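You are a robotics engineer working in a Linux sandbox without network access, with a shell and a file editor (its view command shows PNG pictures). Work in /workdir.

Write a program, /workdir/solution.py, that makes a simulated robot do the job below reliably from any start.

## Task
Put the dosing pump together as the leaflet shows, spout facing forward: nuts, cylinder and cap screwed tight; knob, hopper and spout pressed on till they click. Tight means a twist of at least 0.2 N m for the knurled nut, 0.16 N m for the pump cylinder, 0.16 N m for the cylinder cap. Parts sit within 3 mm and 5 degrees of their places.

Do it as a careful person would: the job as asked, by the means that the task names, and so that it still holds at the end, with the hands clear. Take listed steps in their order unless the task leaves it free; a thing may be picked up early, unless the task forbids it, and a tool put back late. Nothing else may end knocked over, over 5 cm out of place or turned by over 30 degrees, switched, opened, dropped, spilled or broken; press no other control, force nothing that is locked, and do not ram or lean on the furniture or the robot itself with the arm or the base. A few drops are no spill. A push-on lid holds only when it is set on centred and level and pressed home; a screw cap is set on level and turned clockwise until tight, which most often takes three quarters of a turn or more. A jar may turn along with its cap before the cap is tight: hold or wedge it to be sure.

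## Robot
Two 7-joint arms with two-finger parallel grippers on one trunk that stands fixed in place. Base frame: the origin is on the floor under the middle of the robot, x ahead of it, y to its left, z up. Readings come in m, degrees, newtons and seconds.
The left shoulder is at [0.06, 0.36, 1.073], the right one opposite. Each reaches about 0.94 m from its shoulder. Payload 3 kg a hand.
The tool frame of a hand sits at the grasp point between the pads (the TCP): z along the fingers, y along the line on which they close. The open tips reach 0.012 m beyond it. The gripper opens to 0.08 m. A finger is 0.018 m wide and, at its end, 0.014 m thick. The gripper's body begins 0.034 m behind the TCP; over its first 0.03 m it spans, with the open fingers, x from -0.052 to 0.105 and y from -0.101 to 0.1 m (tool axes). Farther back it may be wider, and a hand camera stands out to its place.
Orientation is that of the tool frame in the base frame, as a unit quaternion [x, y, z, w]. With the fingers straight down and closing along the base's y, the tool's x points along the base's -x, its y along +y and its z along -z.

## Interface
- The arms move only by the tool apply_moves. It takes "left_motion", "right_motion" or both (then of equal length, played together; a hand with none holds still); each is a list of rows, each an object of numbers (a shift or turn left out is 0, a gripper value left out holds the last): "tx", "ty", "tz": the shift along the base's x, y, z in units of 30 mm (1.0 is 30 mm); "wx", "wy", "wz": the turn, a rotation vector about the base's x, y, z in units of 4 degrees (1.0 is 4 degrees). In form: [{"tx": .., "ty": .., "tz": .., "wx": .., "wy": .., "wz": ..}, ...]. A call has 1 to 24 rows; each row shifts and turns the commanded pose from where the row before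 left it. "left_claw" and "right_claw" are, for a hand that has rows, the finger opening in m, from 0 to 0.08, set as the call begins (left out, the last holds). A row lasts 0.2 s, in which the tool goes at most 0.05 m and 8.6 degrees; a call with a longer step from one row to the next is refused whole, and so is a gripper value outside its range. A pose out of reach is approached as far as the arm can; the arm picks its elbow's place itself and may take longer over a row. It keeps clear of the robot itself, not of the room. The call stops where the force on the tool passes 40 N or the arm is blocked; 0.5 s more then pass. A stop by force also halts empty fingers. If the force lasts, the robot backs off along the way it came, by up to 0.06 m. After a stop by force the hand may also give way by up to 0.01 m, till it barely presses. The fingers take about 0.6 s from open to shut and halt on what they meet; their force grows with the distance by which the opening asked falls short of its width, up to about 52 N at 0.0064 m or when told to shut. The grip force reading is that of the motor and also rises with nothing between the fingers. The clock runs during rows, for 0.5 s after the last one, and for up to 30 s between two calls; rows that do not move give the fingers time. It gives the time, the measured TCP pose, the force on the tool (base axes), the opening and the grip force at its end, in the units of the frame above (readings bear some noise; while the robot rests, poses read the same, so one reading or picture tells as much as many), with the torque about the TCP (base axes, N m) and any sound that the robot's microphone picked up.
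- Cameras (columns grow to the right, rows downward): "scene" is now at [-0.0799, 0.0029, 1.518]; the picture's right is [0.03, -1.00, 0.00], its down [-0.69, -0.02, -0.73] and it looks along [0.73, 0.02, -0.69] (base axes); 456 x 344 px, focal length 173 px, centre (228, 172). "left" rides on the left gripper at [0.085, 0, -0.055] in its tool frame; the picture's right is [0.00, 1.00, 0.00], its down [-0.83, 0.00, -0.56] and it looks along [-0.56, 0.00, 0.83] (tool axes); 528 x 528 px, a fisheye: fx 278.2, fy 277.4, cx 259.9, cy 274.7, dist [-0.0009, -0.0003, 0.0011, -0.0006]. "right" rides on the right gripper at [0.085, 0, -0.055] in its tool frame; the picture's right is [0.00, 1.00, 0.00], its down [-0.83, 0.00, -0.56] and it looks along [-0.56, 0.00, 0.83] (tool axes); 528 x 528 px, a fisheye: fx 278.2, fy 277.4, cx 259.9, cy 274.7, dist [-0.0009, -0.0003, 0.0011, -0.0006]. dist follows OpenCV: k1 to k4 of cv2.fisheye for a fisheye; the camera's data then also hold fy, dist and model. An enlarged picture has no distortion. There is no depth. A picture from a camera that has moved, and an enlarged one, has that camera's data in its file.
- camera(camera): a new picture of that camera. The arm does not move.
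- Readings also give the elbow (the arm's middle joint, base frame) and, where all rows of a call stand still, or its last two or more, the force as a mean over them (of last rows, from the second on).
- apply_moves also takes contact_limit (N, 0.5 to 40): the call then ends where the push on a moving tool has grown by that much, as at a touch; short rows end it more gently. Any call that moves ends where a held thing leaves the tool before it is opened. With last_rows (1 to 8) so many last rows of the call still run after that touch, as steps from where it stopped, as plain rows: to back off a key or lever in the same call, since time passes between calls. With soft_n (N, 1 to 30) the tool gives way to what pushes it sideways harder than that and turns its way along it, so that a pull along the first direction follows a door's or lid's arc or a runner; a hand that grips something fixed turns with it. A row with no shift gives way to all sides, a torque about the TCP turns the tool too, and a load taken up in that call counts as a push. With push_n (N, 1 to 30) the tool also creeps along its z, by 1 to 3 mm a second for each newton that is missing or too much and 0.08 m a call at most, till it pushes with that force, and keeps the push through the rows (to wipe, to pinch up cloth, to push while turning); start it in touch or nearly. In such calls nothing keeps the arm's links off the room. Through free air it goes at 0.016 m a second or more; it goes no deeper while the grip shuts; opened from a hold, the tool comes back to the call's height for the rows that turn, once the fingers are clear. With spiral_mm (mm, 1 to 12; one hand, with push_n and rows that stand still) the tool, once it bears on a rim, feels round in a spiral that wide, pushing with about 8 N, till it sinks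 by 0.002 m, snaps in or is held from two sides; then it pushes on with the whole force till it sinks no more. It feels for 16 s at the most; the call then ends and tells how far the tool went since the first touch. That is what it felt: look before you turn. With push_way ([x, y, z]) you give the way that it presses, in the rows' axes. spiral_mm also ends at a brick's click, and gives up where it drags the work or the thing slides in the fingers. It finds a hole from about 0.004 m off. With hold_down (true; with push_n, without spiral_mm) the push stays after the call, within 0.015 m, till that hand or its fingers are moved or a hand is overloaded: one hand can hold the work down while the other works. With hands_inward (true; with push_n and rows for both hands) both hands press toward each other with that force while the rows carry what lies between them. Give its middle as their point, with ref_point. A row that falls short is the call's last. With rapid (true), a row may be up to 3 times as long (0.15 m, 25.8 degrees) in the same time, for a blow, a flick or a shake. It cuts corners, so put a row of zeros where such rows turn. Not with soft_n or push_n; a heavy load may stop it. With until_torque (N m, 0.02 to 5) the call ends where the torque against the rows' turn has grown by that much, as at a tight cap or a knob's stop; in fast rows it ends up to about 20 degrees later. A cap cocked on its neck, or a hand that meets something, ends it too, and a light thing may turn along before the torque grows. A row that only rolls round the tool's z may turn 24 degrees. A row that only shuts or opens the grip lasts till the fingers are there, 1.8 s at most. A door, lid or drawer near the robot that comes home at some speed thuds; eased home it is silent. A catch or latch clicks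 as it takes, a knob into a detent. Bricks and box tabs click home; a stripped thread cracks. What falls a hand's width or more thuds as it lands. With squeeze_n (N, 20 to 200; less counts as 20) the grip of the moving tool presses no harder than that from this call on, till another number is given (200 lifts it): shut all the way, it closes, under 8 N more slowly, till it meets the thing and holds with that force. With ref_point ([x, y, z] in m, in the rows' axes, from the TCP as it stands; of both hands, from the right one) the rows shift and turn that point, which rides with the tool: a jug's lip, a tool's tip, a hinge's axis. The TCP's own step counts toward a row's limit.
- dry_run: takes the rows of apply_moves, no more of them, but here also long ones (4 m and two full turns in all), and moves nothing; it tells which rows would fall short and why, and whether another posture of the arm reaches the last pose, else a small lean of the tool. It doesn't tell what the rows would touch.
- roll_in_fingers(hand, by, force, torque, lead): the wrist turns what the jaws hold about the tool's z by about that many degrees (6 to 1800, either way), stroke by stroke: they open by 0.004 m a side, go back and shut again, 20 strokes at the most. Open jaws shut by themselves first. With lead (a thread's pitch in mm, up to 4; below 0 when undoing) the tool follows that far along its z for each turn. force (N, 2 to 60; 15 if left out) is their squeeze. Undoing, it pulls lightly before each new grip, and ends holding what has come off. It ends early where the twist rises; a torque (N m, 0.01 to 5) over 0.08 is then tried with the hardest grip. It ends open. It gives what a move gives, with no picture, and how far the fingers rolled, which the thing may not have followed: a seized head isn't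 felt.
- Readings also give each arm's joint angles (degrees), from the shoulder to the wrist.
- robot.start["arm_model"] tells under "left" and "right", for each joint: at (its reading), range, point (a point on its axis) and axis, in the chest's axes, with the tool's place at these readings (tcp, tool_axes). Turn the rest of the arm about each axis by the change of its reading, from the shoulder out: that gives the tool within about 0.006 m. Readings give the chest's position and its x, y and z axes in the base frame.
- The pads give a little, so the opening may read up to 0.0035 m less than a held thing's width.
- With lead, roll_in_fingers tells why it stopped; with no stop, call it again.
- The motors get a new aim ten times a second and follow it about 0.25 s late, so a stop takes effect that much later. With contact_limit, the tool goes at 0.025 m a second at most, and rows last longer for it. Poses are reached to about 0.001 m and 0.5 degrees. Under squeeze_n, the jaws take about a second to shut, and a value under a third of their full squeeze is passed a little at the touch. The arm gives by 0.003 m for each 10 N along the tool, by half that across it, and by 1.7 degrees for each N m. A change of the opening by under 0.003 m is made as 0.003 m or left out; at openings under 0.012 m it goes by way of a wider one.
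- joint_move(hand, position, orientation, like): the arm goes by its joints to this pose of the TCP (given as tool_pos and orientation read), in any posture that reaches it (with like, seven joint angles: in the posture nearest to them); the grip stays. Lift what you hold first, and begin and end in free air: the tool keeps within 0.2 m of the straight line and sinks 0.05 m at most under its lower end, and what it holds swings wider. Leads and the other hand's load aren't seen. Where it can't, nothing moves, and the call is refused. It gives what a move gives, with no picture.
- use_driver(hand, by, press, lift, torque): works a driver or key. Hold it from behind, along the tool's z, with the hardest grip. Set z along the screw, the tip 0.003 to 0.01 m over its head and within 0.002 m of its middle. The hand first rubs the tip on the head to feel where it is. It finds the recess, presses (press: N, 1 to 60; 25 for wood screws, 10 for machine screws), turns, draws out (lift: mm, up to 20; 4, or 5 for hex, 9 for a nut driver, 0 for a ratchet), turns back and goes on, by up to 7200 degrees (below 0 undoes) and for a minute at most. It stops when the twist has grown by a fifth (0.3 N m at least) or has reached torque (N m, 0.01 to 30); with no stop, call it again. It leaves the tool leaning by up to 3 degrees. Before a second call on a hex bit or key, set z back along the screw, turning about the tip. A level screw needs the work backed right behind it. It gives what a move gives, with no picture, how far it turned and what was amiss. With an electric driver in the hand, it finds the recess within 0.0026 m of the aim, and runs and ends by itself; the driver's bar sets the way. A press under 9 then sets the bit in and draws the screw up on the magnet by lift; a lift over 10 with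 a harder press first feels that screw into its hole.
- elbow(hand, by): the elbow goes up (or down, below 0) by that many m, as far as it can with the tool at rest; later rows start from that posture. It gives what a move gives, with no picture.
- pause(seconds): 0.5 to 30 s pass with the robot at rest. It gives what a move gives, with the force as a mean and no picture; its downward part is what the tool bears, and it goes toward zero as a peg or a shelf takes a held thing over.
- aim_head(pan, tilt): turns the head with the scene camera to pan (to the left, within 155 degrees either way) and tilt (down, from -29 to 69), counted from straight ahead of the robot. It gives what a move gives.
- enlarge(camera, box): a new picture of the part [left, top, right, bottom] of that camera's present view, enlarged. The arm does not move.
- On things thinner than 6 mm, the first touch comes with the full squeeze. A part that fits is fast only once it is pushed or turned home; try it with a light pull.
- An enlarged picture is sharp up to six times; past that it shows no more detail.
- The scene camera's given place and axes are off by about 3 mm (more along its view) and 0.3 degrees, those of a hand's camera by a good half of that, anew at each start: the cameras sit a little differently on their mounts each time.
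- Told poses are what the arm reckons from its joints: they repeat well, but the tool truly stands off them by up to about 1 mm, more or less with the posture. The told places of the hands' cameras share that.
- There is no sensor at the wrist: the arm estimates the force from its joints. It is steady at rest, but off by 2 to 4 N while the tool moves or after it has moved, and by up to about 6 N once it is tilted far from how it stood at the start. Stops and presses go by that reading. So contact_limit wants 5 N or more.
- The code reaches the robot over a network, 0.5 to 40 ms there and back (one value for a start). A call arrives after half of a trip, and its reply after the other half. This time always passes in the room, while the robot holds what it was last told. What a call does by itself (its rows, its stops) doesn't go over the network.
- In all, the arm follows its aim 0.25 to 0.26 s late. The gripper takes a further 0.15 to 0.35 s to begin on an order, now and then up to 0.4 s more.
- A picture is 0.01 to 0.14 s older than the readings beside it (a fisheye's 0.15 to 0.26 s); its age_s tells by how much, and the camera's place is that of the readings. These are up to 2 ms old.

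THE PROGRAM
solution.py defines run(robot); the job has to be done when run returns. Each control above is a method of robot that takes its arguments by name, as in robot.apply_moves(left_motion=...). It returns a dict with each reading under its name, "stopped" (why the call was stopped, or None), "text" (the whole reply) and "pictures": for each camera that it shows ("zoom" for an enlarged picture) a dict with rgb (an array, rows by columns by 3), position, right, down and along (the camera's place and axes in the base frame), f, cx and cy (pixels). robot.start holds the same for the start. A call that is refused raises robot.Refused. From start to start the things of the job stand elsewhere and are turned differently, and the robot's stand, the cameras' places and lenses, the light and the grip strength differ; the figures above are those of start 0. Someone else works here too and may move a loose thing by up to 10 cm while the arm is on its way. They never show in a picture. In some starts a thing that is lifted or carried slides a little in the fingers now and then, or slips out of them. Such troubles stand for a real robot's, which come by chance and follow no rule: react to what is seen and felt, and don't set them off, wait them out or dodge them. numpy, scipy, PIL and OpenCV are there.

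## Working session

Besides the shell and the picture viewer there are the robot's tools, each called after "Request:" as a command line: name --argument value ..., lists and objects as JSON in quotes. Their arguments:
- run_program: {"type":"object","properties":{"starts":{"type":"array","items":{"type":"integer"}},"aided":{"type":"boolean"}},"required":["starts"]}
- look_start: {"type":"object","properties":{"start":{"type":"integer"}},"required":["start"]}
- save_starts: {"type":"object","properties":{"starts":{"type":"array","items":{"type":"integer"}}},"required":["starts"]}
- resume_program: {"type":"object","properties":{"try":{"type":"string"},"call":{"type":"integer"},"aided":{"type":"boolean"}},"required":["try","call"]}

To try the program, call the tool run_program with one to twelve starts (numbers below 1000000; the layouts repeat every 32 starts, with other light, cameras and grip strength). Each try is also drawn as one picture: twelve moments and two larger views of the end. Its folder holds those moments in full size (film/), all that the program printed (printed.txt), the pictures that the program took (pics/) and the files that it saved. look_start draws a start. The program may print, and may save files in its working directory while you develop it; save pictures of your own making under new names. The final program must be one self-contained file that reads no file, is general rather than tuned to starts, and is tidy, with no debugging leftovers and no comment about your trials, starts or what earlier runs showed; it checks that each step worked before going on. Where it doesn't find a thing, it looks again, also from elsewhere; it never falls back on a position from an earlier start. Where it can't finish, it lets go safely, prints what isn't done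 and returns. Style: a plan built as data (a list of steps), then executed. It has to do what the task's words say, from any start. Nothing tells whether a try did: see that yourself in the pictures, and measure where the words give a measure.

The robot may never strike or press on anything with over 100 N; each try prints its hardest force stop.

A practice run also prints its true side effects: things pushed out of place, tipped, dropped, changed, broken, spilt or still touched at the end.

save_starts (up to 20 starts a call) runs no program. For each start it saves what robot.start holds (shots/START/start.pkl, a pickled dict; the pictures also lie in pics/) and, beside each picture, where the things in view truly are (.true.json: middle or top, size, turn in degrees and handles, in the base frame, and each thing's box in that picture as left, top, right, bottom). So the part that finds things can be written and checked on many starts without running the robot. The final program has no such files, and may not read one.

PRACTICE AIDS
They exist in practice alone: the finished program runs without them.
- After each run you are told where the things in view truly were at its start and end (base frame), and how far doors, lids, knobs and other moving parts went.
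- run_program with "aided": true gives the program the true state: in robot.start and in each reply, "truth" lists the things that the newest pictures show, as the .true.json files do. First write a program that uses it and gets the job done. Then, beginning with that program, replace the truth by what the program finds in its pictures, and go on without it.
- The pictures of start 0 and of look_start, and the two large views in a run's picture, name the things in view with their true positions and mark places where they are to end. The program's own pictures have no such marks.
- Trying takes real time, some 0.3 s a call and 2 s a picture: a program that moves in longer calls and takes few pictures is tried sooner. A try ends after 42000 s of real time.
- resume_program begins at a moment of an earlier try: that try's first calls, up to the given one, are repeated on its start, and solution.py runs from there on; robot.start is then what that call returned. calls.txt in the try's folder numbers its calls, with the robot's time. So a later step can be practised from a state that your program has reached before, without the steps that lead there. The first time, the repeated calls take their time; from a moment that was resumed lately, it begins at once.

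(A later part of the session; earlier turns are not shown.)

```bash
cd /workdir && sed -n 1,400p dev/p3_job.py
```

```text
# ---------------------------------------------------------------- the parts and the bench

@dataclass(frozen=True)
class Grip:
    """How a kind of part is held, in mm, N and degrees."""
    height: float        # of the TCP over the part's foot
    width: float         # what the jaws read on it
    opening: float       # on the way to it
    squeeze: float
    leans: tuple
    ways: tuple = (0,)   # the tool's yaws on the part
    shift: float = 0.0   # of the TCP from the part's axis, along the way

    def holds(self):
        """The tool's poses in the part's frame."""
        return [frame(turn("z", way) @ (self.shift, 0, self.height) * MM, pointing(way, lean) @ turn("z", flip))
                for way in self.ways for lean in self.leans for flip in (0, 180)]


FLAT, LOW, TALL = (0, -10, 10), (0, 10, 20), (0, 10, 20, 30, 40)
GRIPS = {
    "block": Grip(24, 48, 64, 200, FLAT),
    "gasket": Grip(3, 47.4, 64, 20, (0,)),
    "cover": Grip(20, 48, 64, 200, FLAT),
    "hopper": Grip(84, 54.6, 75, 30, TALL),
    "knob": Grip(16, 24.7, 45, 30, LOW),
    "spout": Grip(48.5, 18.5, 38, 40, LOW, (45, 135), 5.5),
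    "seat": Grip(22, 23, 45, 30, LOW),
    "piston": Grip(85, 9.3, 35, 30, TALL),
    "cylinder": Grip(68, 33.4, 55, 30, TALL),
    "cap": Grip(17, 41, 60, 30, LOW),
    "nut": Grip(16, 27, 48, 30, LOW),
    "ball": Grip(18.5, 14.6, 35, 20, (0,)),
}
PAIRED = ("seat", "ball", "nut")
RIBS = 12 * MM  # the gasket lies on ribs in its tray
STUD_STAGES = (74, 62)  # heights (mm) just under the studs' tips and under the step where their threads end


@dataclass(eq=False)
class Part:
    kind: str
    pose: np.ndarray
    fast: bool = False  # it has clicked home

    @property
    def model(self):
        return MODELS[self.kind]

    def spine(self):
        half = max(self.model.length / 2 - self.model.breadth, 0) / MM
        return lattice(np.linspace(-half, half, 1 + int(half / 10)), 0, 0)

    def sole(self):
        """Points round its foot, in its own frame."""
        return (self.spine()[:, None] + circle(8) * self.model.breadth).reshape(-1, 3)

    def posts(self, base=np.eye(4)):
        """Upright posts that cover it: rows of x, y, radius and top."""
        return [(x, y, self.model.breadth, z + self.model.height) for x, y, z in moved(base @ self.pose, self.spine())]


@dataclass
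class Load:
    part: Part
    grip: np.ndarray  # the part's pose in the tool's frame
    goal: np.ndarray  # its pose, in the stand's frame, where it is to be let go


def flat(place):
    return complex(place[0], place[1])


def outside(tray, points):
    """How far points of the table, given as complex numbers, lie outside a tray."""
    local = (points - flat(place_of(tray))) / flat(tray[:, 0])
    return np.maximum(np.abs(local.real) - MODELS["tray"].length / 2, np.abs(local.imag) - MODELS["tray"].breadth)


def around(place, reach):
    return np.array([(place[0] - reach, place[0] + reach), (place[1] - reach, place[1] + reach)])


def group(shapes, paint=()):
    """Shapes that are fitted as one; they lie within the room of the finished pump."""
    return Model(shapes, paint, 0.0, 0.19, 0.06, 0.24)


def any_of(*tests):
    return lambda points: np.any([test(points) for test in tests], 0)


class Bench:
    """What is known of the things on the table, and how the hands look for them."""

    def __init__(self, robot):
        self.hands = self.left, self.right = Hand(robot, "left", self.posts), Hand(robot, "right", self.posts)
        self.busy = None
        self.stand = None
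        self.stand_moved = False
        self.loose = []
        self.fitted = []  # with their poses in the stand's frame
        self.last_seen = {}
        self.misses = []  # kinds and places of sightings that a closer look didn't bear out
        self.trays = {}
        self.front = 0.57

    def site(self, u, height):
        return self.stand @ frame((u * MM, 0, height * MM))

    def posts(self, without=None):
        posts = [post for part in self.loose if part is not without for post in part.posts()]
        if self.stand is not None:
            posts += [post for part in self.fitted if part is not without for post in part.posts(self.stand)]
            posts += [(x, y, 4 * MM, z) for x, y, z in moved(self.stand, lattice((-STUD, STUD), 0, 79))]
        return np.array(posts).reshape(-1, 4)

    def assembly(self, without=None):
        parts = [Placed(part.model, part.pose) for part in self.fitted if part is not without]
        return group([MODELS["stand"]] + parts, MODELS["stand"].paint)

    def in_tray(self, place, inset=0.0):
        return any(outside(tray, flat(place)) < -inset for tray in self.trays.values())

    def floor(self, kind, place):
        """The height on which a loose part of this kind stands there."""
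        if self.in_tray(place):
            return TRAY + RIBS if kind == "gasket" else TRAY
        if self.stand is None:
            return TABLE
        u, v, _ = np.abs(moved(inverse(self.stand), (*place[:2], 0)))
        layers = [Part("stand", frame())] + self.fitted
        return TABLE + max((part.pose[2, 3] + part.model.face for part in layers
                            if u < part.model.length / 2 and v < part.model.breadth), default=0.0)

    # ---- sharing the room

    def use(self, hand):
        """Gives the room over the table to this hand."""
        if self.busy not in (hand, None):
            self.park(self.busy)
        self.busy = hand
        return hand

    @staticmethod
    def park(hand):
        place = np.array([0.5, 0.42 * hand.sign, 1.0])
        hand.travel(frame(place, pointing(hand.easy_yaw(place) + np.clip(hand.roll(hand.aim), -90, 90))))

    def overlook(self, spot):
        """Brings a free hand to where its camera overlooks this spot of the table."""
        hand = self.use(min(self.hands, key=lambda h: apart(h.shoulder, spot) + bool(h.load) - 0.1 * (h is self.busy)))
        way = np.array([spot[0] - 0.04, spot[1]]) - hand.shoulder[:2]
        way *= min(1.0, 0.76 / np.linalg.norm(way))
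        hand.travel(frame((*hand.shoulder[:2] + way, 1.01), pointing(0)), claw=0.08)
        return hand

    def lookouts(self, near):
        """Looks from over this spot first, then from over all the others."""
        others = [(x, y) for x in (0.66, 0.84) for y in (-0.45, -0.2, 0.05, 0.3, 0.55)]
        for spot in [near] + sorted(others, key=lambda spot: apart(spot, near)):
            yield self.overlook(spot), around(spot, 0.17)

    # ---- finding

    def note_tray(self, hand, picture):
        area = around((0.75, picture.eye[1]), 0.18)
        seen = best(detect(picture, MODELS["tray"], area, lambda _: TABLE, np.arange(0, 180, 3.0), 3, hand.hides))
        if seen.score < 0.15:
            raise Setback("no tray is in view")
        self.trays[hand.side] = seen.pose
        return place_of(seen.pose)

    def note_front(self, picture):
        xs = np.arange(0.45, 0.65, 3 * MM)
        plan, shown = picture.plan(xs, picture.eye[1] + np.arange(-0.2, 0.2, 5 * MM), TABLE)
        on_table = (likeness(plan, "table") * shown).mean(1)
        self.front = xs[np.argmax(on_table[4:] - on_table[:-4]) + 2]

    def missing(self, kind):
        known = self.loose + self.fitted + [hand.load.part for hand in self.hands if hand.load]
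        return (2 if kind in PAIRED else 1) - sum(part.kind == kind for part in known)

    def scan(self, hand, kinds, area):
        """Notes the parts of these kinds that stand within the area and aren't known yet."""
        area[0] = np.clip(area[0], self.front, LEAFLET_LINE + 0.05)
        if MODELS[kinds[0]].length:
            views = [(hand.view(), area)]
        else:
            heights = np.array([TABLE, TRAY + max(MODELS[kind].height for kind in kinds)]) / MM
            halves = [[(low, (low + high) / 2), ((low + high) / 2, high)] for low, high in area]
            tiles = [np.array([xs, ys]) for xs in halves[0] for ys in halves[1]]
            views = [(hand.closeup(lattice(*(tile + (-0.02, 0.02)) / MM, heights)), tile) for tile in tiles]
        eye = views[0][0].eye
        for kind in kinds:
            sightings = [seen for picture, tile in views for seen in
                         detect(picture, MODELS[kind], tile, partial(self.floor, kind), hidden=hand.hides)]
            for seen in sorted(sightings, key=lambda seen: -seen.score - 0.25 * self.in_tray(seen.pose[:, 3], 20 * MM)):
                part, posts = Part(kind, seen.pose), self.posts()
                posts = posts[posts[:, 3] > part.pose[2, 3] + 2 * MM]
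                sight_line = np.linspace(moved(part.pose, UP * part.model.face), eye, 60)
                in_the_clear = (gaps(moved(part.pose, part.spine()), posts) > 0.6 * part.model.breadth
                                and gaps(sight_line, posts) > 3 * MM)
                mistaken = any(kind == other and apart(place, place_of(part.pose)) < 8 * MM for other, place in self.misses)
                if seen.score > 0.3 and in_the_clear and not mistaken and self.missing(kind):
                    self.loose.append(part)

    def find(self, kind):
        """A loose part of this kind; if none is known, the table is searched."""
        places = self.lookouts(self.last_seen.get(kind, (0.76, 0.35 if MODELS[kind].length else -0.25)))
        while not any(part.kind == kind for part in self.loose):
            hand, area = next(places, (None, None))
            if hand is None:
                raise Setback(f"the {kind} is nowhere to be seen")
            self.scan(hand, [kind], area)
        return next(part for part in self.loose if part.kind == kind)

    def fit_stand(self, picture, guess, hidden, without=None):
        """Fits the stand with what is on it, from a few turns of the guess."""
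        model, spread = self.assembly(without), (5 * MM, 5 * MM, 0.3 * MM, 0.02, 0.02, 2)
        return max((fit(picture, model, guess @ upright((0, 0, 0), yaw), spread, 6 * MM, hidden) for yaw in (0, -1.6, 1.6)),
                   key=lambda seen: seen.support)

    def find_stand(self):
        known = [] if self.stand is None else [self.stand]
        for hand, area in self.lookouts(place_of(known[0]) if known else (0.75, 0.06)):
            picture = hand.view()
            poses = known + guesses(picture, MODELS["stand"], area, TABLE, np.arange(0, 360, 4.0), 3)
            seen = best(self.fit_stand(picture, pose, hand.hides) for pose in poses)
            if seen.score > 0.35:
                self.stand, self.stand_moved = upright((*seen.pose[:2, 3], TABLE), yaw_of(seen.pose)), False
                return
        raise Setback("the stand is nowhere to be seen")

    # ---- measuring from close by

    def measure_loose(self, hand, part):
        """Measures a part from over it, and forgets it if it is gone."""
        model, before = part.model, place_of(part.pose)
        picture = hand.closeup(model.box(part.pose, 20 * MM))
        yaws = yaw_of(part.pose) + np.array([0, -4, 4, -8, 8, -12, 12] if model.period else [0])
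        seen = best([fit(picture, model, part.pose, hidden=hand.hides)]
                    + detect(picture, model, around(before, 20 * MM), lambda _: before[2], yaws, 2, hand.hides))
        self.last_seen[part.kind] = before
        if seen.score < 0.33:
            self.loose.remove(part)
            self.misses.append((part.kind, before))
            raise Setback(f"the {part.kind} is not where it was")
        part.pose = frame((*seen.pose[:2, 3], before[2]), seen.pose[:3, :3])
        if apart(before, place_of(part.pose)) > 10 * MM:
            raise Setback(f"the {part.kind} has been moved")

    @staticmethod
    def measure_load(hand):
        """Measures how the part sits in the fingers, where it may have slid or swung."""
        model, guess = hand.load.part.model, hand.pose @ hand.load.grip
        picture = hand.closeup(model.box(guess, 12 * MM))
        tilt = max(0.3, model.height / (80 * MM))
        if model.length:
            spread = (3 * MM, 0.5 * MM, 3 * MM, 0.3, 3, 0.5)
            changes = [(0, 0, z * MM, 0, swing, 0) for z in (0, -4, -8) for swing in (0, -3, 3)]
        else:
            spread = (2 * MM, 2 * MM, 0.05 * MM, tilt, tilt, 3 if model.period else 1e-3)
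            changes = [(0, 0, z * MM, 0, 0, 0) for z in (0, 2, 3, 4, *range(-2, -11, -1))]

        def merit(seen):
            shift = (place_of(seen.pose) - place_of(guess)) / MM
            return seen.support - 0.08 * np.hypot(*shift[:2]) - 0.05 * (abs(shift[2]) > 1.5)

        seen = max((fit(picture, model, guess @ twist(change), spread, 2 * MM, hand.hides) for change in changes), key=merit)
        if seen.support < 0.25:
            raise Setback(f"the {hand.load.part.kind} can't be made out in the fingers")
        hand.load.grip = inverse(hand.pose) @ seen.pose

    def screens(self, hand):
        """What hides the stand from a hand's camera."""
        if not hand.load:
            return hand.hides
        return any_of(hand.hides, Placed(hand.load.part.model, hand.pose @ hand.load.grip).contains)

    def measure_stand(self, hand, points, without=None):
        """Measures the stand, with what is on it, by the edges near these points; gives the picture."""
        picture, hidden = hand.closeup(points), self.screens(hand)
        if without:
            hidden = any_of(hidden, Placed(without.model, self.stand @ without.pose).contains)
        seen = self.fit_stand(picture, self.stand, hidden, without)
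        if seen.support < 0.33:
            self.stand_moved = True
            raise Setback("the stand is not where it was")
        self.stand = upright((*seen.pose[:2, 3], TABLE), yaw_of(seen.pose))
        return picture

    def inspect(self, hand, part):
        """Where a part truly sits on the stand, from over it; None if it isn't there."""
        model, expected = part.model, self.stand @ part.pose
        picture = hand.closeup(model.box(expected, 18 * MM))
        if part.kind == "ball":
            crown = replace(model, paint=model.paint[:1])
            return expected if colour_agreement(picture, crown, expected, hand.hides) > 0.15 else None
        hidden = any_of(hand.hides, Placed(self.assembly(part), self.stand).contains)
        spread = (MM, MM, 3 * MM, 1, 3 if model.length else 1, 3 if model.period else 1e-3)
        changes = [(0, 0, z * MM, 0, swing, 0) for z in (0, 4, 8, 13, 19, 26)
                   for swing in ((0, -3, 3) if model.length and z else (0,))]
        seen = max((fit(picture, model, expected @ twist(change), spread, 3 * MM, hidden) for change in changes),
                   key=lambda seen: seen.support - 0.05 * apart(place_of(seen.pose), place_of(expected)) / MM)
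        return seen.pose if seen.support > (0.45 if seen.colour > 0.3 else 0.6) else None

    # ---- after a setback

    def recover(self):
        """Frees the working hand, notes where a load that it has lost may be, and finds the stand if need be."""
        hand = self.busy
        if hand is None:
            return
        load = hand.load
        if load and abs(hand.width - GRIPS[load.part.kind].width * MM) > 3 * MM:
            self.last_seen[load.part.kind], hand.load = place_of(hand.pose), None
            if apart(place_of(hand.pose @ load.grip), place_of(self.stand @ load.goal)) < 8 * MM:
                self.fitted.append(Part(load.part.kind, load.goal))
        if not hand.load:
            hand.move(claw=hand.width + 12 * MM, still=1)
        hand.move(raised(hand.pose, 30 * MM), contact_limit=20, still=2)
        hand.resume_aim()
        if self.stand_moved:
            self.find_stand()

    def clear_hands(self):
        """Puts back what a hand still holds, and takes the hands away."""
        for hand in self.hands:
            if hand.load:
                goal = hand.load.part.pose @ inverse(hand.load.grip)
                self.use(hand).travel(raised(goal, 30 * MM))
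                hand.move(goal, contact_limit=8)
                hand.move(claw=hand.width + 12 * MM, still=1)
                self.loose.append(hand.load.part)
                hand.load = None
                hand.rise(40 * MM)
        self.use(None)


# ---------------------------------------------------------------- steps

class Survey:
    """Calibrates the cameras and finds the trays, the parts and the stand."""

    def __str__(self):
        return "finding the parts"

    def do(self, bench):
        for hand, plates in ((bench.right, False), (bench.left, True)):
            bench.use(hand).travel(frame((0.72, 0.39 if plates else -0.22, 1.02), pointing(0)), claw=0.08)
            hand.calibrate()
            view = hand.view()
            bench.note_front(view)
            kinds = [kind for kind in GRIPS if bool(MODELS[kind].length) == plates]
            bench.scan(hand, kinds, around(bench.note_tray(hand, view), 0.14))
        bench.find_stand()


class BringNear:
    """Draws the stand by its studs to where the arms can work on it with the tool upright.

    Points of the table are complex numbers here. A stand that is pulled by one stud trails
    behind it like a cart, with TRAIL for its wheelbase."""
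    TRAIL = 0.2
    SIDES = np.array([-1, 1])[:, None, None]
    WAYS = np.exp(1j * np.radians(np.arange(0, 360, 15)))[:, None]
    LENGTHS = np.arange(1, 11) * 0.02
    RIM = np.r_[np.add.outer((-60j, 60j), np.linspace(-120, 120, 13)).ravel(),
                np.add.outer((-120, 120), np.linspace(-40j, 40j, 5)).ravel()] * MM

    def __str__(self):
        return "bringing the stand within reach"

    def room(self, bench, centres, axes):
        """How far the stand keeps from the trays, from parts outside them and from tipping over the table's edge."""
        rim = centres[..., None] + axes[..., None] * self.RIM
        strays = [post for part in bench.loose if part.pose[2, 3] < TRAY for post in part.posts()]
        return np.min([15 * MM + 3 * (rim.real.min(-1) - bench.front)]
                      + [outside(tray, rim).min(-1) for tray in bench.trays.values()]
                      + [np.abs(rim - flat(post)).min(-1) - post[2] for post in strays], 0)

    @staticmethod
    def awkwardness(bench, cover, centres, axes):
        """The cost of working on the stand there: for reach and for turning the cover to fit it."""
        left, right = bench.hands
        studs = np.max([np.abs(centres + u * MM * axes - flat(right.shoulder)) for u in (-STUD, STUD)], 0)
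        rolls = [np.angle(axis / (centre - flat(left.shoulder)), deg=True) + 45
                 for centre, axis in ((centres, axes), (flat(place_of(cover)), flat(cover[:, 0])))]
        return (lack(-studs, -0.775, 5 * MM) + lack(-np.abs(centres - flat(left.shoulder)), -0.77, 5 * MM)
                + np.min([strain(rolls[0] + flip) + strain(rolls[1] + flip) for flip in (0, 180)], 0))

    def pulls(self, bench, centre, axis):
        """Where each pull (by side, way and length) takes the stand, and what it costs."""
        end = axis * self.SIDES
        angle = np.angle(end / self.WAYS)
        after = self.WAYS * np.exp(2j * np.arctan(np.tan(angle / 2) * np.exp(-self.LENGTHS / self.TRAIL)))
        start = centre + STUD * MM * end
```

```bash
cd /workdir && sed -n 400,760p dev/p3_job.py
```

```text
        start = centre + STUD * MM * end
        finish = start + self.WAYS * self.LENGTHS
        centres, axes = finish - STUD * MM * after, after * self.SIDES
        wanted = min(15 * MM, self.room(bench, np.array(centre), np.array(axis)))
        tightest = np.minimum.accumulate(self.room(bench, centres, axes), -1)
        stretch = np.min([np.maximum(np.abs(start - flat(hand.shoulder)), np.abs(finish - flat(hand.shoulder)))
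                          for hand in bench.hands], 0)
        cost = (3 + 8 * self.LENGTHS + lack(tightest, wanted, 4 * MM) + lack(-stretch, -0.785, 4 * MM)
                + lack(-np.abs(angle), -1.8, 0.2))
        return np.stack([centres, axes, cost], -1).reshape(-1, 3)

    def best_pull(self, bench):
        """The stud and the shift that begin the best way of up to three pulls; None if the stand may stay."""
        cover = bench.find("cover").pose
        centre, axis = flat(place_of(bench.stand)), flat(bench.stand[:, 0])
        least, choice = self.awkwardness(bench, cover, centre, axis), None
        ends = self.pulls(bench, centre, axis)
        firsts = np.arange(len(ends))
        for pulls_left in (2, 1, 0):
            costs, awkward = ends[:, 2].real, self.awkwardness(bench, cover, ends[:, 0], ends[:, 1])
            index = np.argmin(costs + awkward)
            if costs[index] + awkward[index] < least:
                least, choice = costs[index] + awkward[index], firsts[index]
            order = [i for i in np.argsort(costs + 0.3 * np.sqrt(awkward))[:20000] if costs[i] + 3 < least]
            if not order or not pulls_left:
                break
            cells = np.round(ends[order, 0] / 0.025) + 1000 * np.round(np.angle(ends[order, 1]) / 0.2)
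            order = np.array(order)[np.sort(np.unique(cells, return_index=True)[1])[:150]]
            ends = np.vstack([self.pulls(bench, *ends[i, :2]) + (0, 0, costs[i]) for i in order])
            firsts = np.repeat(firsts[order], len(ends) // len(order))
        if choice is None:
            return None
        side, way, length = np.unravel_index(choice, (2, len(self.WAYS), len(self.LENGTHS)))
        shift = self.WAYS[way, 0] * self.LENGTHS[length]
        return STUD * self.SIDES[side, 0, 0], np.array([shift.real, shift.imag, 0])

    @staticmethod
    def pull(bench, u, shift):
        stud, posts = place_of(bench.site(u, 60)), bench.posts()
        posts = posts[np.linalg.norm(posts[:, :2] - stud[:2], axis=1) > MM]
        poses = np.array([frame(stud, pointing(yaw)) for yaw in range(0, 360, 10)])
        across = np.abs(poses[:, :3, 0] @ shift) / np.linalg.norm(shift)
        costs = np.array([np.max([hand.drawbacks(frame(share * shift) @ poses, 0.04, posts) for share in (0, 0.5, 1)], 0)
                          + 2 * across + np.abs(hand.roll(poses) - hand.wrist) / 200 + 2 * (hand is not bench.busy)
                          for hand in bench.hands])
        which, index = np.unravel_index(np.argmin(costs), costs.shape)
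        hand = bench.use(bench.hands[which])
        hand.travel(raised(poses[index], 60 * MM), claw=0.04)
        bench.measure_stand(hand, stud + lattice((-60, 60), (-60, 60), (-46, 19)))
        grasp = frame(place_of(bench.site(u, 60)), poses[index, :3, :3])
        if hand.move(raised(grasp, 40 * MM), grasp, contact_limit=8):
            raise Setback("the fingers met something on the way to the stud")
        hand.close_on(7.5 * MM, 200)
        hand.move(raised(grasp, 8 * MM), frame(shift + 8 * MM * UP) @ grasp, contact_limit=36)
        hand.move(frame((*hand.aim[:2, 3], grasp[2, 3]), grasp[:3, :3]), stride=4 * MM)
        hand.move(claw=0.04, still=1)
        bench.stand = frame(place_of(hand.pose) - place_of(grasp)) @ bench.stand
        hand.rise(45 * MM)

    def do(self, bench):
        for _ in range(6):
            pull = self.best_pull(bench)
            if pull is None:
                return
            self.pull(bench, *pull)
            bench.find_stand()


def hand_over(bench, part, height, width, above=35):
    """Brings a hand upright over a fitted part and measures the stand there.

    Gives the hand, and its pose with the TCP on the part's axis at this height (mm) over the table."""
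    u = part.pose[0, 3] / MM
    poses = np.array([frame(place_of(bench.site(u, height)), pointing(yaw)) for yaw in range(0, 360, 5)])
    watched = moved(bench.stand @ part.pose, UP * part.model.height)
    costs = np.array([hand.drawbacks(poses, width, bench.posts(part), watched)
                      + np.abs(hand.roll(poses) - hand.wrist) / 100 + 5 * (hand is not bench.busy)
                      for hand in bench.hands])
    which, index = np.unravel_index(np.argmin(costs), costs.shape)
    if costs.min() > 2 * HOPELESS:
        raise Setback(f"no hand gets at the {part.kind}")
    hand = bench.use(bench.hands[which])
    hand.travel(raised(poses[index], above * MM), claw=width)
    bench.measure_stand(hand, part.model.box(bench.stand @ part.pose, 18 * MM), without=part)
    return hand, frame(place_of(bench.site(u, height)), poses[index, :3, :3])


def push_down(bench, part, depths):
    """Pushes on a fitted part with the fingertips, by these further depths (mm) or till it clicks."""
    top = (part.pose[2, 3] + part.model.height) / MM
    hand, pose = hand_over(bench, part, top + 12, max(0, GRIPS[part.kind].width - 16) * MM)
    hand.settle(raised(pose, 12 * MM))
    hand.clicked, bias = False, hand.force
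    hand.rise(-16 * MM, contact_limit=8)
    for depth in depths:
        giving = np.clip(hand.force - bias, -10, 10) * (0.15 * MM, 0.15 * MM, 0)
        if hand.clicked or hand.move(frame(giving - depth * MM * UP) @ hand.aim, stride=9 * MM, firmly=True):
            break
    hand.move(frame((*hand.aim[:2, 3], pose[2, 3] + 35 * MM), hand.aim[:3, :3]), still=2)
    hand.resume_aim()
    return hand.clicked


class Press:
    """Presses a part on till it clicks."""

    def __str__(self):
        return "pressing it on"

    def do(self, bench, part):
        part.fast = part.fast or push_down(bench, part, (4, 4, 4, 3, 9))
        if not part.fast:
            raise Setback(f"the {part.kind} didn't click")


@dataclass
class Screw:
    """Runs a part down its thread in long strokes of the wrist, then tightens it to the torque."""
    height: float   # of the TCP over the table, mm
    degrees: float  # about how far it turns
    pitch: float
    torque: float
    STROKE = 264

    def __str__(self):
        return "screwing it tight"

    def do(self, bench, part):
        opening = (GRIPS[part.kind].width + 10) * MM
        hand, pose = hand_over(bench, part, self.height, opening)
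        hand.move(raised(pose, 25 * MM))
        hand.settle(pose)
        back = hand.wrist - self.STROKE / 2
        for _ in range(int(self.degrees / self.STROKE) + 2):
            hand.spin(back, claw=opening)
            back = -self.STROKE
            if hand.spin(self.STROKE, claw=0, squeeze_n=22, until_torque=0.45):
                break
        hand.spin(hand.wrist, claw=opening)
        tight = any(hand.screw_home(self.torque, self.pitch) for _ in range(3))
        hand.rise(40 * MM, claw=opening, still=2)
        hand.resume_aim()
        if not tight:
            raise Setback(f"the {part.kind} didn't come tight")


@dataclass
class Mount:
    """Brings a part to its place; heights are those of its foot over the table, in mm."""
    kind: str
    u: float        # its place along the stand
    entry: float    # where it meets what guides it
    release: float  # where it is let go
    home: float     # where it ends
    finish: object = None
    pin: str = ""   # the pin that it is aimed at, if it goes over one
    slack: float = 2.5  # how far over its home it may stay

    def __str__(self):
        side = "" if self.u == 0 else " on the IN side" if self.u < 0 else " on the OUT side"
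        return f"setting the {self.kind} in{side}" + (f" and {self.finish}" if self.finish else "")

    def choose(self, bench, part):
        """The hand, its hold on the part and the part's turn at its place that have the fewest drawbacks."""
        grip, posts = GRIPS[self.kind], bench.posts(part)
        turns = np.array([upright((0, 0, 0), yaw) for yaw in np.arange(0, 360, part.model.period or 15)])
        options = []
        for hand in bench.hands:
            for hold in grip.holds():
                picks, places = levelled(part.pose) @ turns @ hold, bench.site(self.u, self.release) @ turns @ hold
                if min(hand.reach_to_spare(picks).max(), hand.reach_to_spare(places).max()) < 0:
                    continue
                picking = (hand.drawbacks(picks, grip.opening * MM, posts, moved(part.pose, UP * part.model.face))
                           + np.abs(hand.roll(picks) - hand.wrist) / 200 + abs(lean_of(hold)) / 12)
                placing = hand.drawbacks(places, (grip.width + 10) * MM, posts, place_of(bench.site(self.u, self.entry)))
                cost = picking[:, None] + placing + np.abs(hand.roll(picks)[:, None] - hand.roll(places)) / 100
                i, j = np.unravel_index(np.argmin(cost), cost.shape)
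                options.append((cost[i, j], hand, turns[i] @ hold, turns[j] @ inverse(turns[i])))
        cost, *choice = min(options, key=lambda option: option[0], default=[np.inf])
        if cost > 2 * HOPELESS:
            raise Setback(f"no hand can take the {self.kind} to its place")
        return choice

    def take(self, bench):
        part, grip = bench.find(self.kind), GRIPS[self.kind]
        hand, hold, turning = self.choose(bench, part)
        over = (110 if part.model.length else 45) * MM
        bench.use(hand).travel(raised(levelled(part.pose) @ hold, over), claw=grip.opening * MM)
        bench.measure_loose(hand, part)
        grasp = levelled(part.pose) @ hold
        hand.move(raised(grasp, 30 * MM))
        if hand.move(grasp, contact_limit=8) and hand.pose[2, 3] > part.pose[2, 3] + part.model.height + 9 * MM:
            raise Setback(f"the fingers met something on the way to the {self.kind}")
        hand.close_on(grip.width * MM, grip.squeeze)
        held = inverse(hand.pose) @ part.pose
        held[1, 3] = 0
        bench.loose.remove(part)
        hand.load = Load(part, held, frame((self.u * MM, 0, self.release * MM)) @ turning)
        hand.rise(20 * MM, stride=10 * MM)
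        return hand

    def aim(self, bench, hand):
        """Carries the part over its place, and measures both; gives the part's pose at the entry."""
        load, model = hand.load, MODELS[self.kind]
        entry = raised(load.goal, (self.entry - self.release) * MM)
        hover = raised(bench.stand @ entry, 25 * MM)
        if model.length:
            hover = min((hover @ frame((0, side * 65 * MM, -8 * MM)) for side in (-1, 1)),
                        key=lambda pose: apart(place_of(pose), hand.shoulder))
        hand.travel(hover @ inverse(load.grip))
        bench.measure_load(hand)
        if model.length:
            picture = bench.measure_stand(hand, model.box(bench.site(0, 14), 30 * MM))
        else:
            picture = bench.measure_stand(hand, moved(bench.stand @ entry, lattice((-32, 32), (-32, 32), -8)))
        entry = bench.stand @ entry
        if self.pin:
            pin = min((bench.site(u, self.entry) for u in ((-STUD, STUD) if model.length else [self.u])),
                      key=lambda pose: apart(place_of(pose), picture.eye))
            tip = fit(picture, group([PINS[self.pin]]), pin, (1.5 * MM, 1.5 * MM, 0.03 * MM, 0.3, 0.3, 1e-3),
                      2 * MM, bench.screens(hand))
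            if tip.support > 0.35:
                entry[:2, 3] += tip.pose[:2, 3] - pin[:2, 3]
        return entry

    def lower(self, bench, hand, pose, height):
        """Lowers the part from a pose to a height (mm), and wiggles it off what it catches on.

        Gives the pose into which its guides have led it, or None if it stays caught."""
        part, bottom, caught = hand.load.part, TABLE + height * MM, pose[2, 3]

        def tool_at(z):
            return frame((*pose[:2, 3], z), pose[:3, :3]) @ inverse(hand.load.grip)

        for radius, swinging in ((2, True), (2, False), (3, True), (3, False), (0, False)):
            hand.move(tool_at(bottom - 1.2 * MM), contact_limit=14 if part.model.length else 9, still=1)
            if part.model.length:
                bench.measure_load(hand)
            now = hand.pose @ hand.load.grip
            spine = moved(now, part.spine())
            highest, low_end = spine[:, 2].max(), spine[np.argmin(spine[:, 2])]
            if highest < caught - 1.5 * MM:
                pose, caught = levelled(now), highest
            if highest < bottom + 1.8 * MM:
                return pose
            if radius:
                hand.move(tool_at(highest + 0.5 * MM), contact_limit=25)
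                one_end_in = highest > low_end[2] + 2.5 * MM
                hand.wiggle(4 * MM, radius * MM, low_end if swinging and one_end_in else None, contact_limit=25)
        return None

    def set_in(self, bench):
        hand = next((bench.use(hand) for hand in bench.hands if hand.load), None) or self.take(bench)
        entry, plate = self.aim(bench, hand), MODELS[self.kind].length > 0
        if plate:
            hand.move(raised(entry, 17 * MM) @ inverse(hand.load.grip))
        hand.settle(raised(entry, 4 * MM) @ inverse(hand.load.grip))
        hand.clicked, pose = False, entry
        for height in (*(STUD_STAGES if plate else ()), self.release):
            pose = self.lower(bench, hand, pose, height)
            if pose is None:
                hand.rise(entry[2, 3] + 8 * MM - (hand.pose @ hand.load.grip)[2, 3], contact_limit=25)
                raise Setback(f"the {self.kind} didn't go in")
        part = Part(self.kind, hand.load.goal, hand.clicked)
        bench.fitted.append(part)
        hand.load = None
        hand.move(claw=hand.width + 10 * MM, still=1)
        hand.rise((110 if plate else 35) * MM, still=2)
        hand.resume_aim()
        return part

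    def check(self, bench, part):
        """Makes sure that the part is at home; else it counts as loose, or as lost."""
        hand = bench.busy
        part.pose[2, 3] = self.home * MM
        bench.measure_stand(hand, part.model.box(bench.stand @ part.pose, 18 * MM), without=part)
        seen = bench.inspect(hand, part)
        if seen is None:
            bench.fitted.remove(part)
            bench.last_seen[self.kind] = place_of(bench.stand @ part.pose)
            raise Setback(f"the {self.kind} is not at its place")
        if moved(seen, part.spine())[:, 2].max() > TABLE + (self.home + self.slack) * MM:
            if not self.finish:
                bench.fitted.remove(part)
                bench.loose.insert(0, Part(self.kind, seen))
            raise Setback(f"the {self.kind} sits too high")

    def do(self, bench):
        part = next((part for part in bench.fitted if part.kind == self.kind and abs(part.pose[0, 3] - self.u * MM) < MM), None)
        if part is None:
            part = self.set_in(bench)
        elif not self.finish:
            hand_over(bench, part, self.entry + 30, 0.08, 70 if part.model.length else 0)
        if self.finish:
            self.finish.do(bench, part)
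        self.check(bench, part)


NUT = Screw(height=84, degrees=2200, pitch=1.25, torque=0.3)
PLAN = [
    Survey(),
    BringNear(),
    Mount("block", 0, entry=79, release=14, home=14, pin="stud"),
    Mount("seat", -PORT, entry=44, release=38, home=26),
    Mount("seat", PORT, entry=44, release=38, home=26),
    Mount("ball", -PORT, entry=47, release=47, home=32),
    Mount("ball", PORT, entry=47, release=47, home=32),
    Mount("gasket", 0, entry=79, release=55.5, home=44, pin="stud", slack=9),
    Mount("cover", 0, entry=79, release=47, home=47, pin="stud"),
    Mount("nut", -STUD, entry=79, release=75, home=67, finish=NUT, pin="stud"),
    Mount("nut", STUD, entry=79, release=75, home=67, finish=NUT, pin="stud"),
    Mount("cylinder", 0, entry=67, release=61, home=57, finish=Screw(height=128, degrees=720, pitch=1.5, torque=0.25)),
    Mount("piston", 0, entry=133, release=72, home=72),
    Mount("cap", 0, entry=172, release=128, home=124, pin="rod",
          finish=Screw(height=144, degrees=720, pitch=1.5, torque=0.25)),
    Mount("knob", 0, entry=172, release=165, home=164, finish=Press(), pin="rod"),
    Mount("hopper", -PORT, entry=67, release=58, home=57, finish=Press()),
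    Mount("spout", PORT, entry=67, release=58, home=57, finish=Press()),
]
ATTEMPTS = 5


def carry_out(step, bench, refused):
    """Does a step, with further attempts after setbacks; tells whether it is done."""
    for attempt in range(ATTEMPTS):
        try:
            if attempt:
                bench.recover()
            step.do(bench)
            return True
        except (Setback, refused) as trouble:
            print(f"Setback in {step}: {trouble}")
    return False


def run(robot):
    bench = Bench(robot)
    remaining = list(PLAN)
    while remaining and carry_out(remaining[0], bench, robot.Refused):
        print(f"Done: {remaining.pop(0)}")
    for step in remaining:
        print(f"Not done: {step}")
    try:
        if remaining:
            bench.recover()
        bench.clear_hands()
    except (Setback, robot.Refused) as trouble:
        print(f"Not done: taking the hands away ({trouble})")
```

```bash
cd /workdir && cat dev/hook.py; cat tools/dev.sh; cat dev/x16.py; cat tools/rep.py; ls runs | tail -30
```

```text
# ================================================================ development hook (not part of the final program)
import os, pickle, time as _time
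np.set_printoptions(precision=4, suppress=True, linewidth=200)
_LOG = open("log.txt", "w", buffering=1)
_G = dict(n=0, t=0.0, truth=None, pic=0, bench=None, fits=[], picture=None, depth=0)
print_ = print
def log(*a):
    _log_fits(); print_(f"[{_G['n']:4d} {_G['t']:6.1f}]", *a, file=_LOG)
def _mm(v, d=1): return np.round(np.asarray(v, float) / MM, d).tolist()

class Spy:
    def __init__(self, robot): self._r = robot; self.start = robot.start; self.Refused = robot.Refused
    def __getattr__(self, name):
        f = getattr(self._r, name)
        def call(**kw):
            _G['n'] += 1
            try: reply = f(**kw)
            except self.Refused as e:
                log('REFUSED', name, e); raise
            if 'truth' in reply and name in ('camera', 'enlarge'): _G['truth'] = reply['truth']
            if name in ('camera', 'enlarge'):
                _G['data'] = reply['pictures']['zoom' if name == 'enlarge' else kw['camera']]
                return reply
            t0, _G['t'] = _G['t'], reply.get('t', _G['t'])
            side = kw.get('hand') or ('left' if 'left_motion' in kw else 'right')
            rows = kw.get(side + '_motion', [])
            opts = {k.replace(side + '_', ''): (round(v, 4) if isinstance(v, float) else v) for k, v in kw.items() if not k.endswith('_motion') and k != 'hand'}
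            pose = frame(reply[side + '_tool_pos'], Rotation.from_quat(reply[side + '_orientation']).as_matrix())
            extra = [l[:260] for l in reply['text'].split('\n') if l.strip() and not l.startswith(('t:', 'left_', 'right_', 'left joints', 'right joints', 'chest', 'head'))]
            log(f"  {side[0].upper()} {name[:5]} r{len(rows)} dt{_G['t'] - t0:.1f}", opts or '', _mm(pose[:3, 3]), f"y{heading(pose):.0f} l{lean_of(pose):.0f} q7 {reply[side + '_joint angles'][6]:.0f} ez{reply[side + '_elbow'][2]:.2f}",
                'F', reply[side + '_force'], f"w{reply[side + '_width'] / MM:.1f}", *extra)
            return reply
        return call

def _state(b):
    P = lambda p: (p.kind, p.pose.copy(), p.fast)
    return dict(stand=b.stand, loose=[P(p) for p in b.loose], fitted=[P(p) for p in b.fitted], last_seen=dict(b.last_seen), trays=dict(b.trays), front=b.front, misses=list(b.misses), stand_moved=b.stand_moved,
                busy=b.busy and b.busy.side,
                hands=[dict({k: v for k, v in h.__dict__.items() if k not in ('robot', 'obstacles', 'lens', 'load')}, lens=dict(h.lens.__dict__, rgb=np.zeros((528, 528, 0))),
                            load=h.load and (P(h.load.part), h.load.grip, h.load.goal)) for h in b.hands])
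def _restore(robot, s):
    b = Bench.__new__(Bench); hs = []
    for d in s['hands']:
        h = Hand.__new__(Hand); h.__dict__.update(d); h.robot, h.obstacles = robot, b.posts
        h.lens = Picture.__new__(Picture); h.lens.__dict__.update(d['lens'])
        h.load = d['load'] and Load(Part(*d['load'][0]), *d['load'][1:]); hs.append(h)
    b.hands = b.left, b.right = tuple(hs)
    b.busy = s['busy'] and getattr(b, s['busy'])
    b.stand, b.last_seen, b.trays, b.front = s['stand'], s['last_seen'], s['trays'], s['front']
    b.misses, b.stand_moved = s.get('misses', []), s.get('stand_moved', False)
    b.loose, b.fitted = [Part(*p) for p in s['loose']], [Part(*p) for p in s['fitted']]
    return b

def _flush():
    _log_fits()
    p = _G['picture']
    if p is None: return
    im = np.clip(p.rgb * 175, 0, 255).astype(np.uint8)[:, :, ::-1].copy()
    raw = im.copy()
    for model, seen, hidden, points in _G['fits']:
        for q in p.project(points): cv2.circle(im, tuple(np.round(q).astype(int).tolist()), 1, (255, 0, 255) if seen.support > .3 else (0, 200, 255), -1)
    cv2.imwrite(f"v/{_G['pic']:03d}.jpg", im, [1, 85])
    _G['picture'], _G['fits'] = None, []

def _watch(name):
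    old = getattr(Hand, name)
    def new(self, *a):
        _flush()
        p = old(self, *a)
        _G['pic'] += 1; _G['picture'] = p
        d = dict(_G['data']); d['rgb'] = cv2.imencode('.png', np.asarray(d['rgb']), [16, 1])[1]
        pickle.dump(dict(data=d, pose=p.pose, side=self.side, state=_state(_G['bench']), truth=_G['truth'], n=_G['n']), open(f"v/{_G['pic']:03d}.pkl", 'wb'))
        log(f"picture {_G['pic']} {self.side} {name} f{p.focal[0]:.0f}")
        return p
    setattr(Hand, name, new)
_watch('view'); _watch('closeup')

def _true(kind, near):
    ts = [t for t in _G['truth'] or [] if t['name'].split()[-1].rstrip('0123456789_') == kind or t['name'].split()[1:2] == [kind]]
    return min(ts, key=lambda t: apart(t['centre'], near)) if ts else None
def _against(kind, pose):
    t = _true(kind, place_of(pose))
    if t is None: return ''
    m = MODELS[kind]
    c = moved(pose, (0, -0.0146 if kind == 'spout' else 0, m.height / 2))
    return f"| err {_mm(c[:2] - t['centre'][:2])} z {_mm(pose[2, 3] - t['foot_top_z'][0])} yaw {wrapped(yaw_of(pose) - t['yaw'], m.period) if m.period else 0:.1f} tilt {t.get('tilt')}"

_fit = fit
_BEST = {}
def _log_fits():
    for kind, (score, text, drawn) in _BEST.items():
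        print_(f"[{_G['n']:4d} {_G['t']:6.1f}]", text, file=_LOG)
        if drawn[0] is _G['picture']:
            p, model, seen, hidden = drawn
            _G['fits'].append((model, seen, hidden, moved(seen.pose, outline(p, model, seen.pose, hidden)[0])))
    _BEST.clear()
def fit(picture, model, guess, spread=None, slide=3 * MM, hidden=None):
    seen = _fit(picture, model, guess, spread, slide, hidden)
    kind = next((k for k, m in MODELS.items() if m.shapes is model.shapes), None)
    if kind is None and model.shapes[0] is MODELS['stand']: kind = 'stand'
    score = seen.score if _G['depth'] else seen.support
    if (score > 0.2 or not _G['depth']) and score >= _BEST.get(kind, [0])[0]:
        _BEST[kind] = (score, f"    fit {kind} sup {seen.support:.2f} col {seen.colour:.2f} at {_mm(place_of(seen.pose))} yaw {yaw_of(seen.pose):.1f} tilt {tilt_of(seen.pose):.1f} shift {_mm(place_of(seen.pose) - place_of(guess))} "
                       + (_against(kind, seen.pose) if kind and kind != 'tray' else ''), (picture, model, seen, hidden))
    return seen
_detect = detect
def detect(*a, **k):
    _G['depth'] += 1
    try: return _detect(*a, **k)
    finally: _G['depth'] -= 1

_print = print
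def print(*a, **k):
    _print(*a, **k)
    if 'file' not in k: log('>>>', *a)

_carry_out = carry_out
def carry_out(step, bench, refused):
    _G['bench'] = bench
    index = next(i for i, s in enumerate(_FULL) if s is step)
    pickle.dump(dict(_state(bench), step=index, n=_G['n']), open(f"s{index:02d}.pkl", 'wb'))
    log(f"=== step {index}: {step}   cpu {_time.process_time():.0f} wall {_time.time() - _G['t0']:.0f}")
    return _carry_out(step, bench, refused)

_FULL, _run, _Bench = list(PLAN), run, Bench
def run(robot):
    global Bench
    os.makedirs('v', exist_ok=True); _G['t0'] = _time.time()
    spy = Spy(robot)
    if RESUME:
        s = pickle.load(open(RESUME, 'rb')); _G['n'] = s['n']
        b = _restore(spy, s); Bench = lambda robot: b
        PLAN[:] = PLAN[s['step']:LAST]
    else:
        PLAN[:] = PLAN[:LAST]
    try: _run(spy)
    finally:
        _flush(); log(f"end cpu {_time.process_time():.0f} wall {_time.time() - _G['t0']:.0f}")
RESUME, LAST = None, None
#!/bin/bash
# dev.sh [last_step] [resume_pickle]
cd /workdir; cat dev/p1_vision.py dev/p2_arm.py dev/p3_job.py dev/hook.py > solution.py
[ -n "$1" ] && echo "LAST = $1" >> solution.py
[ -n "$2" ] && echo "RESUME = '$2'" >> solution.py
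python3 -c "import ast;ast.parse(open('/workdir/solution.py').read())"
# practice experiment: let go of every part mid-carry, note how it lies, take pictures
def _truth_of(kind, near):
    ts = [t for t in _G['truth'] if kind in t['name'].split()[-1]]
    return min(ts, key=lambda t: apart(t['centre'], near)) if ts else None
def _run(robot):
    bench = Bench(robot); _G['bench'] = bench
    Survey().do(bench)
    rng = np.random.default_rng(int(abs(bench.stand[0, 3]) * 1e6))
    bench.stand_true = bench.stand.copy()
    spots = []
    for step in [s for s in _FULL[2:] if MODELS[s.kind].length] + [s for s in _FULL[2:] if not MODELS[s.kind].length]:
        try:
            true_stand = bench.stand
            bench.stand = upright((0.66, 0.03, TABLE), 0); 
            choice = step.choose(bench, bench.find(step.kind)); bench.stand = true_stand
            step.choose = lambda *a, c=choice: c
            hand = step.take(bench)
            start = hand.aim.copy()
            way = np.array([0.66, 0.03]) - start[:2, 3]; way /= np.linalg.norm(way)
            lift = max(35, step.entry + 0 if rng.random() < .5 else 60) * MM
            s = rng.uniform(0, lift + 0.09) if rng.random() < .6 else rng.uniform(0, lift)
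            def at(s): return frame((*(way * max(0, s - lift)), min(s, lift))) @ start
            hand.move(at(min(s, lift)), at(s))
            hand.load = None
            hand.move(at(s + 0.03), claw=hand.width + 8 * MM, still=2)
            spot = place_of(hand.pose)
            hand.rise(max(0.02, 1.0 - hand.aim[2, 3]), still=3)
            hand.view()
            t = _truth_of(step.kind, spot)
            print('DROP', step.kind, f'lift {min(s, lift) / MM + 20:.0f} side {max(0, s - lift) / MM:.0f}', t and (_mm(np.array(t['centre'])[:2] - start[:2, 3], 0), t['tilt'], t['foot_top_z']))
            if t: spots.append((step.kind, np.array(t['centre'])))
        except (Setback, robot.Refused) as e:
            bench.stand = true_stand
            print('skip', step.kind, str(e)[:60])
            for h in bench.hands: h.load = None
            bench.busy.rise(0.05, claw=.06)
    for spot in [(0.7, -0.3), (0.82, -0.2), (0.72, -0.05), (0.75, 0.35)]:
        hand = bench.overlook(spot); hand.view()
        area = around(spot, 0.17); area[0] = np.clip(area[0], bench.front, 1.0)
        halves = [[(low, (low + high) / 2), ((low + high) / 2, high)] for low, high in area]
        if spot[1] < 0.2:
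            for xs in halves[0]:
                for ys in halves[1]: hand.closeup(lattice(*(np.array([xs, ys]) + (-0.02, 0.02)) / MM, np.array([TABLE, TRAY + .06]) / MM))
    for kind, c in spots:
        hand = bench.use(bench.left if c[1] > 0.15 else bench.right)
        way = c[:2] - hand.shoulder[:2]; far = np.linalg.norm(way)
        hand.travel(frame((*c[:2], 0.88), pointing(np.degrees(np.arctan2(way[1], way[0])), 0 if far < .78 else 25)), claw=0.08)
        hand.closeup(c + lattice((-1, 1), (-1, 1), 0) * (130 if MODELS[kind].length else 60))
        log('CLOSE', kind)
# replay helpers: load a picture saved by the hook
exec(open('/workdir/tools/whole.py').read())
_h=open('/workdir/dev/hook.py').read()
exec(_h[_h.index('def _restore'):_h.index('def _flush')])
def shot(run,n):
    d=pickle.load(open(glob.glob(f'/workdir/runs/{run}/v/{n:03d}.pkl')[0] if isinstance(n,int) else n,'rb'))
    d['data']['rgb']=cv2.imdecode(d['data']['rgb'],1)
    b=_restore(None,d['state']); h=getattr(b,d['side'])
    return Picture(d['data'],d['pose'],h.white),b,h,d['truth']
027_start0
028_start0
028_start1
028_start2
028_start3
029_start10
029_start11
029_start12
029_start4
029_start5
029_start6
029_start7
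029_start9
030_start10
030_start4
030_start6
030_start9
031_start9
032_start10
032_start4
032_start6
032_start9
033_start1
033_start13
033_start25
033_start8
034_start2
034_start3
034_start5
034_start7
```

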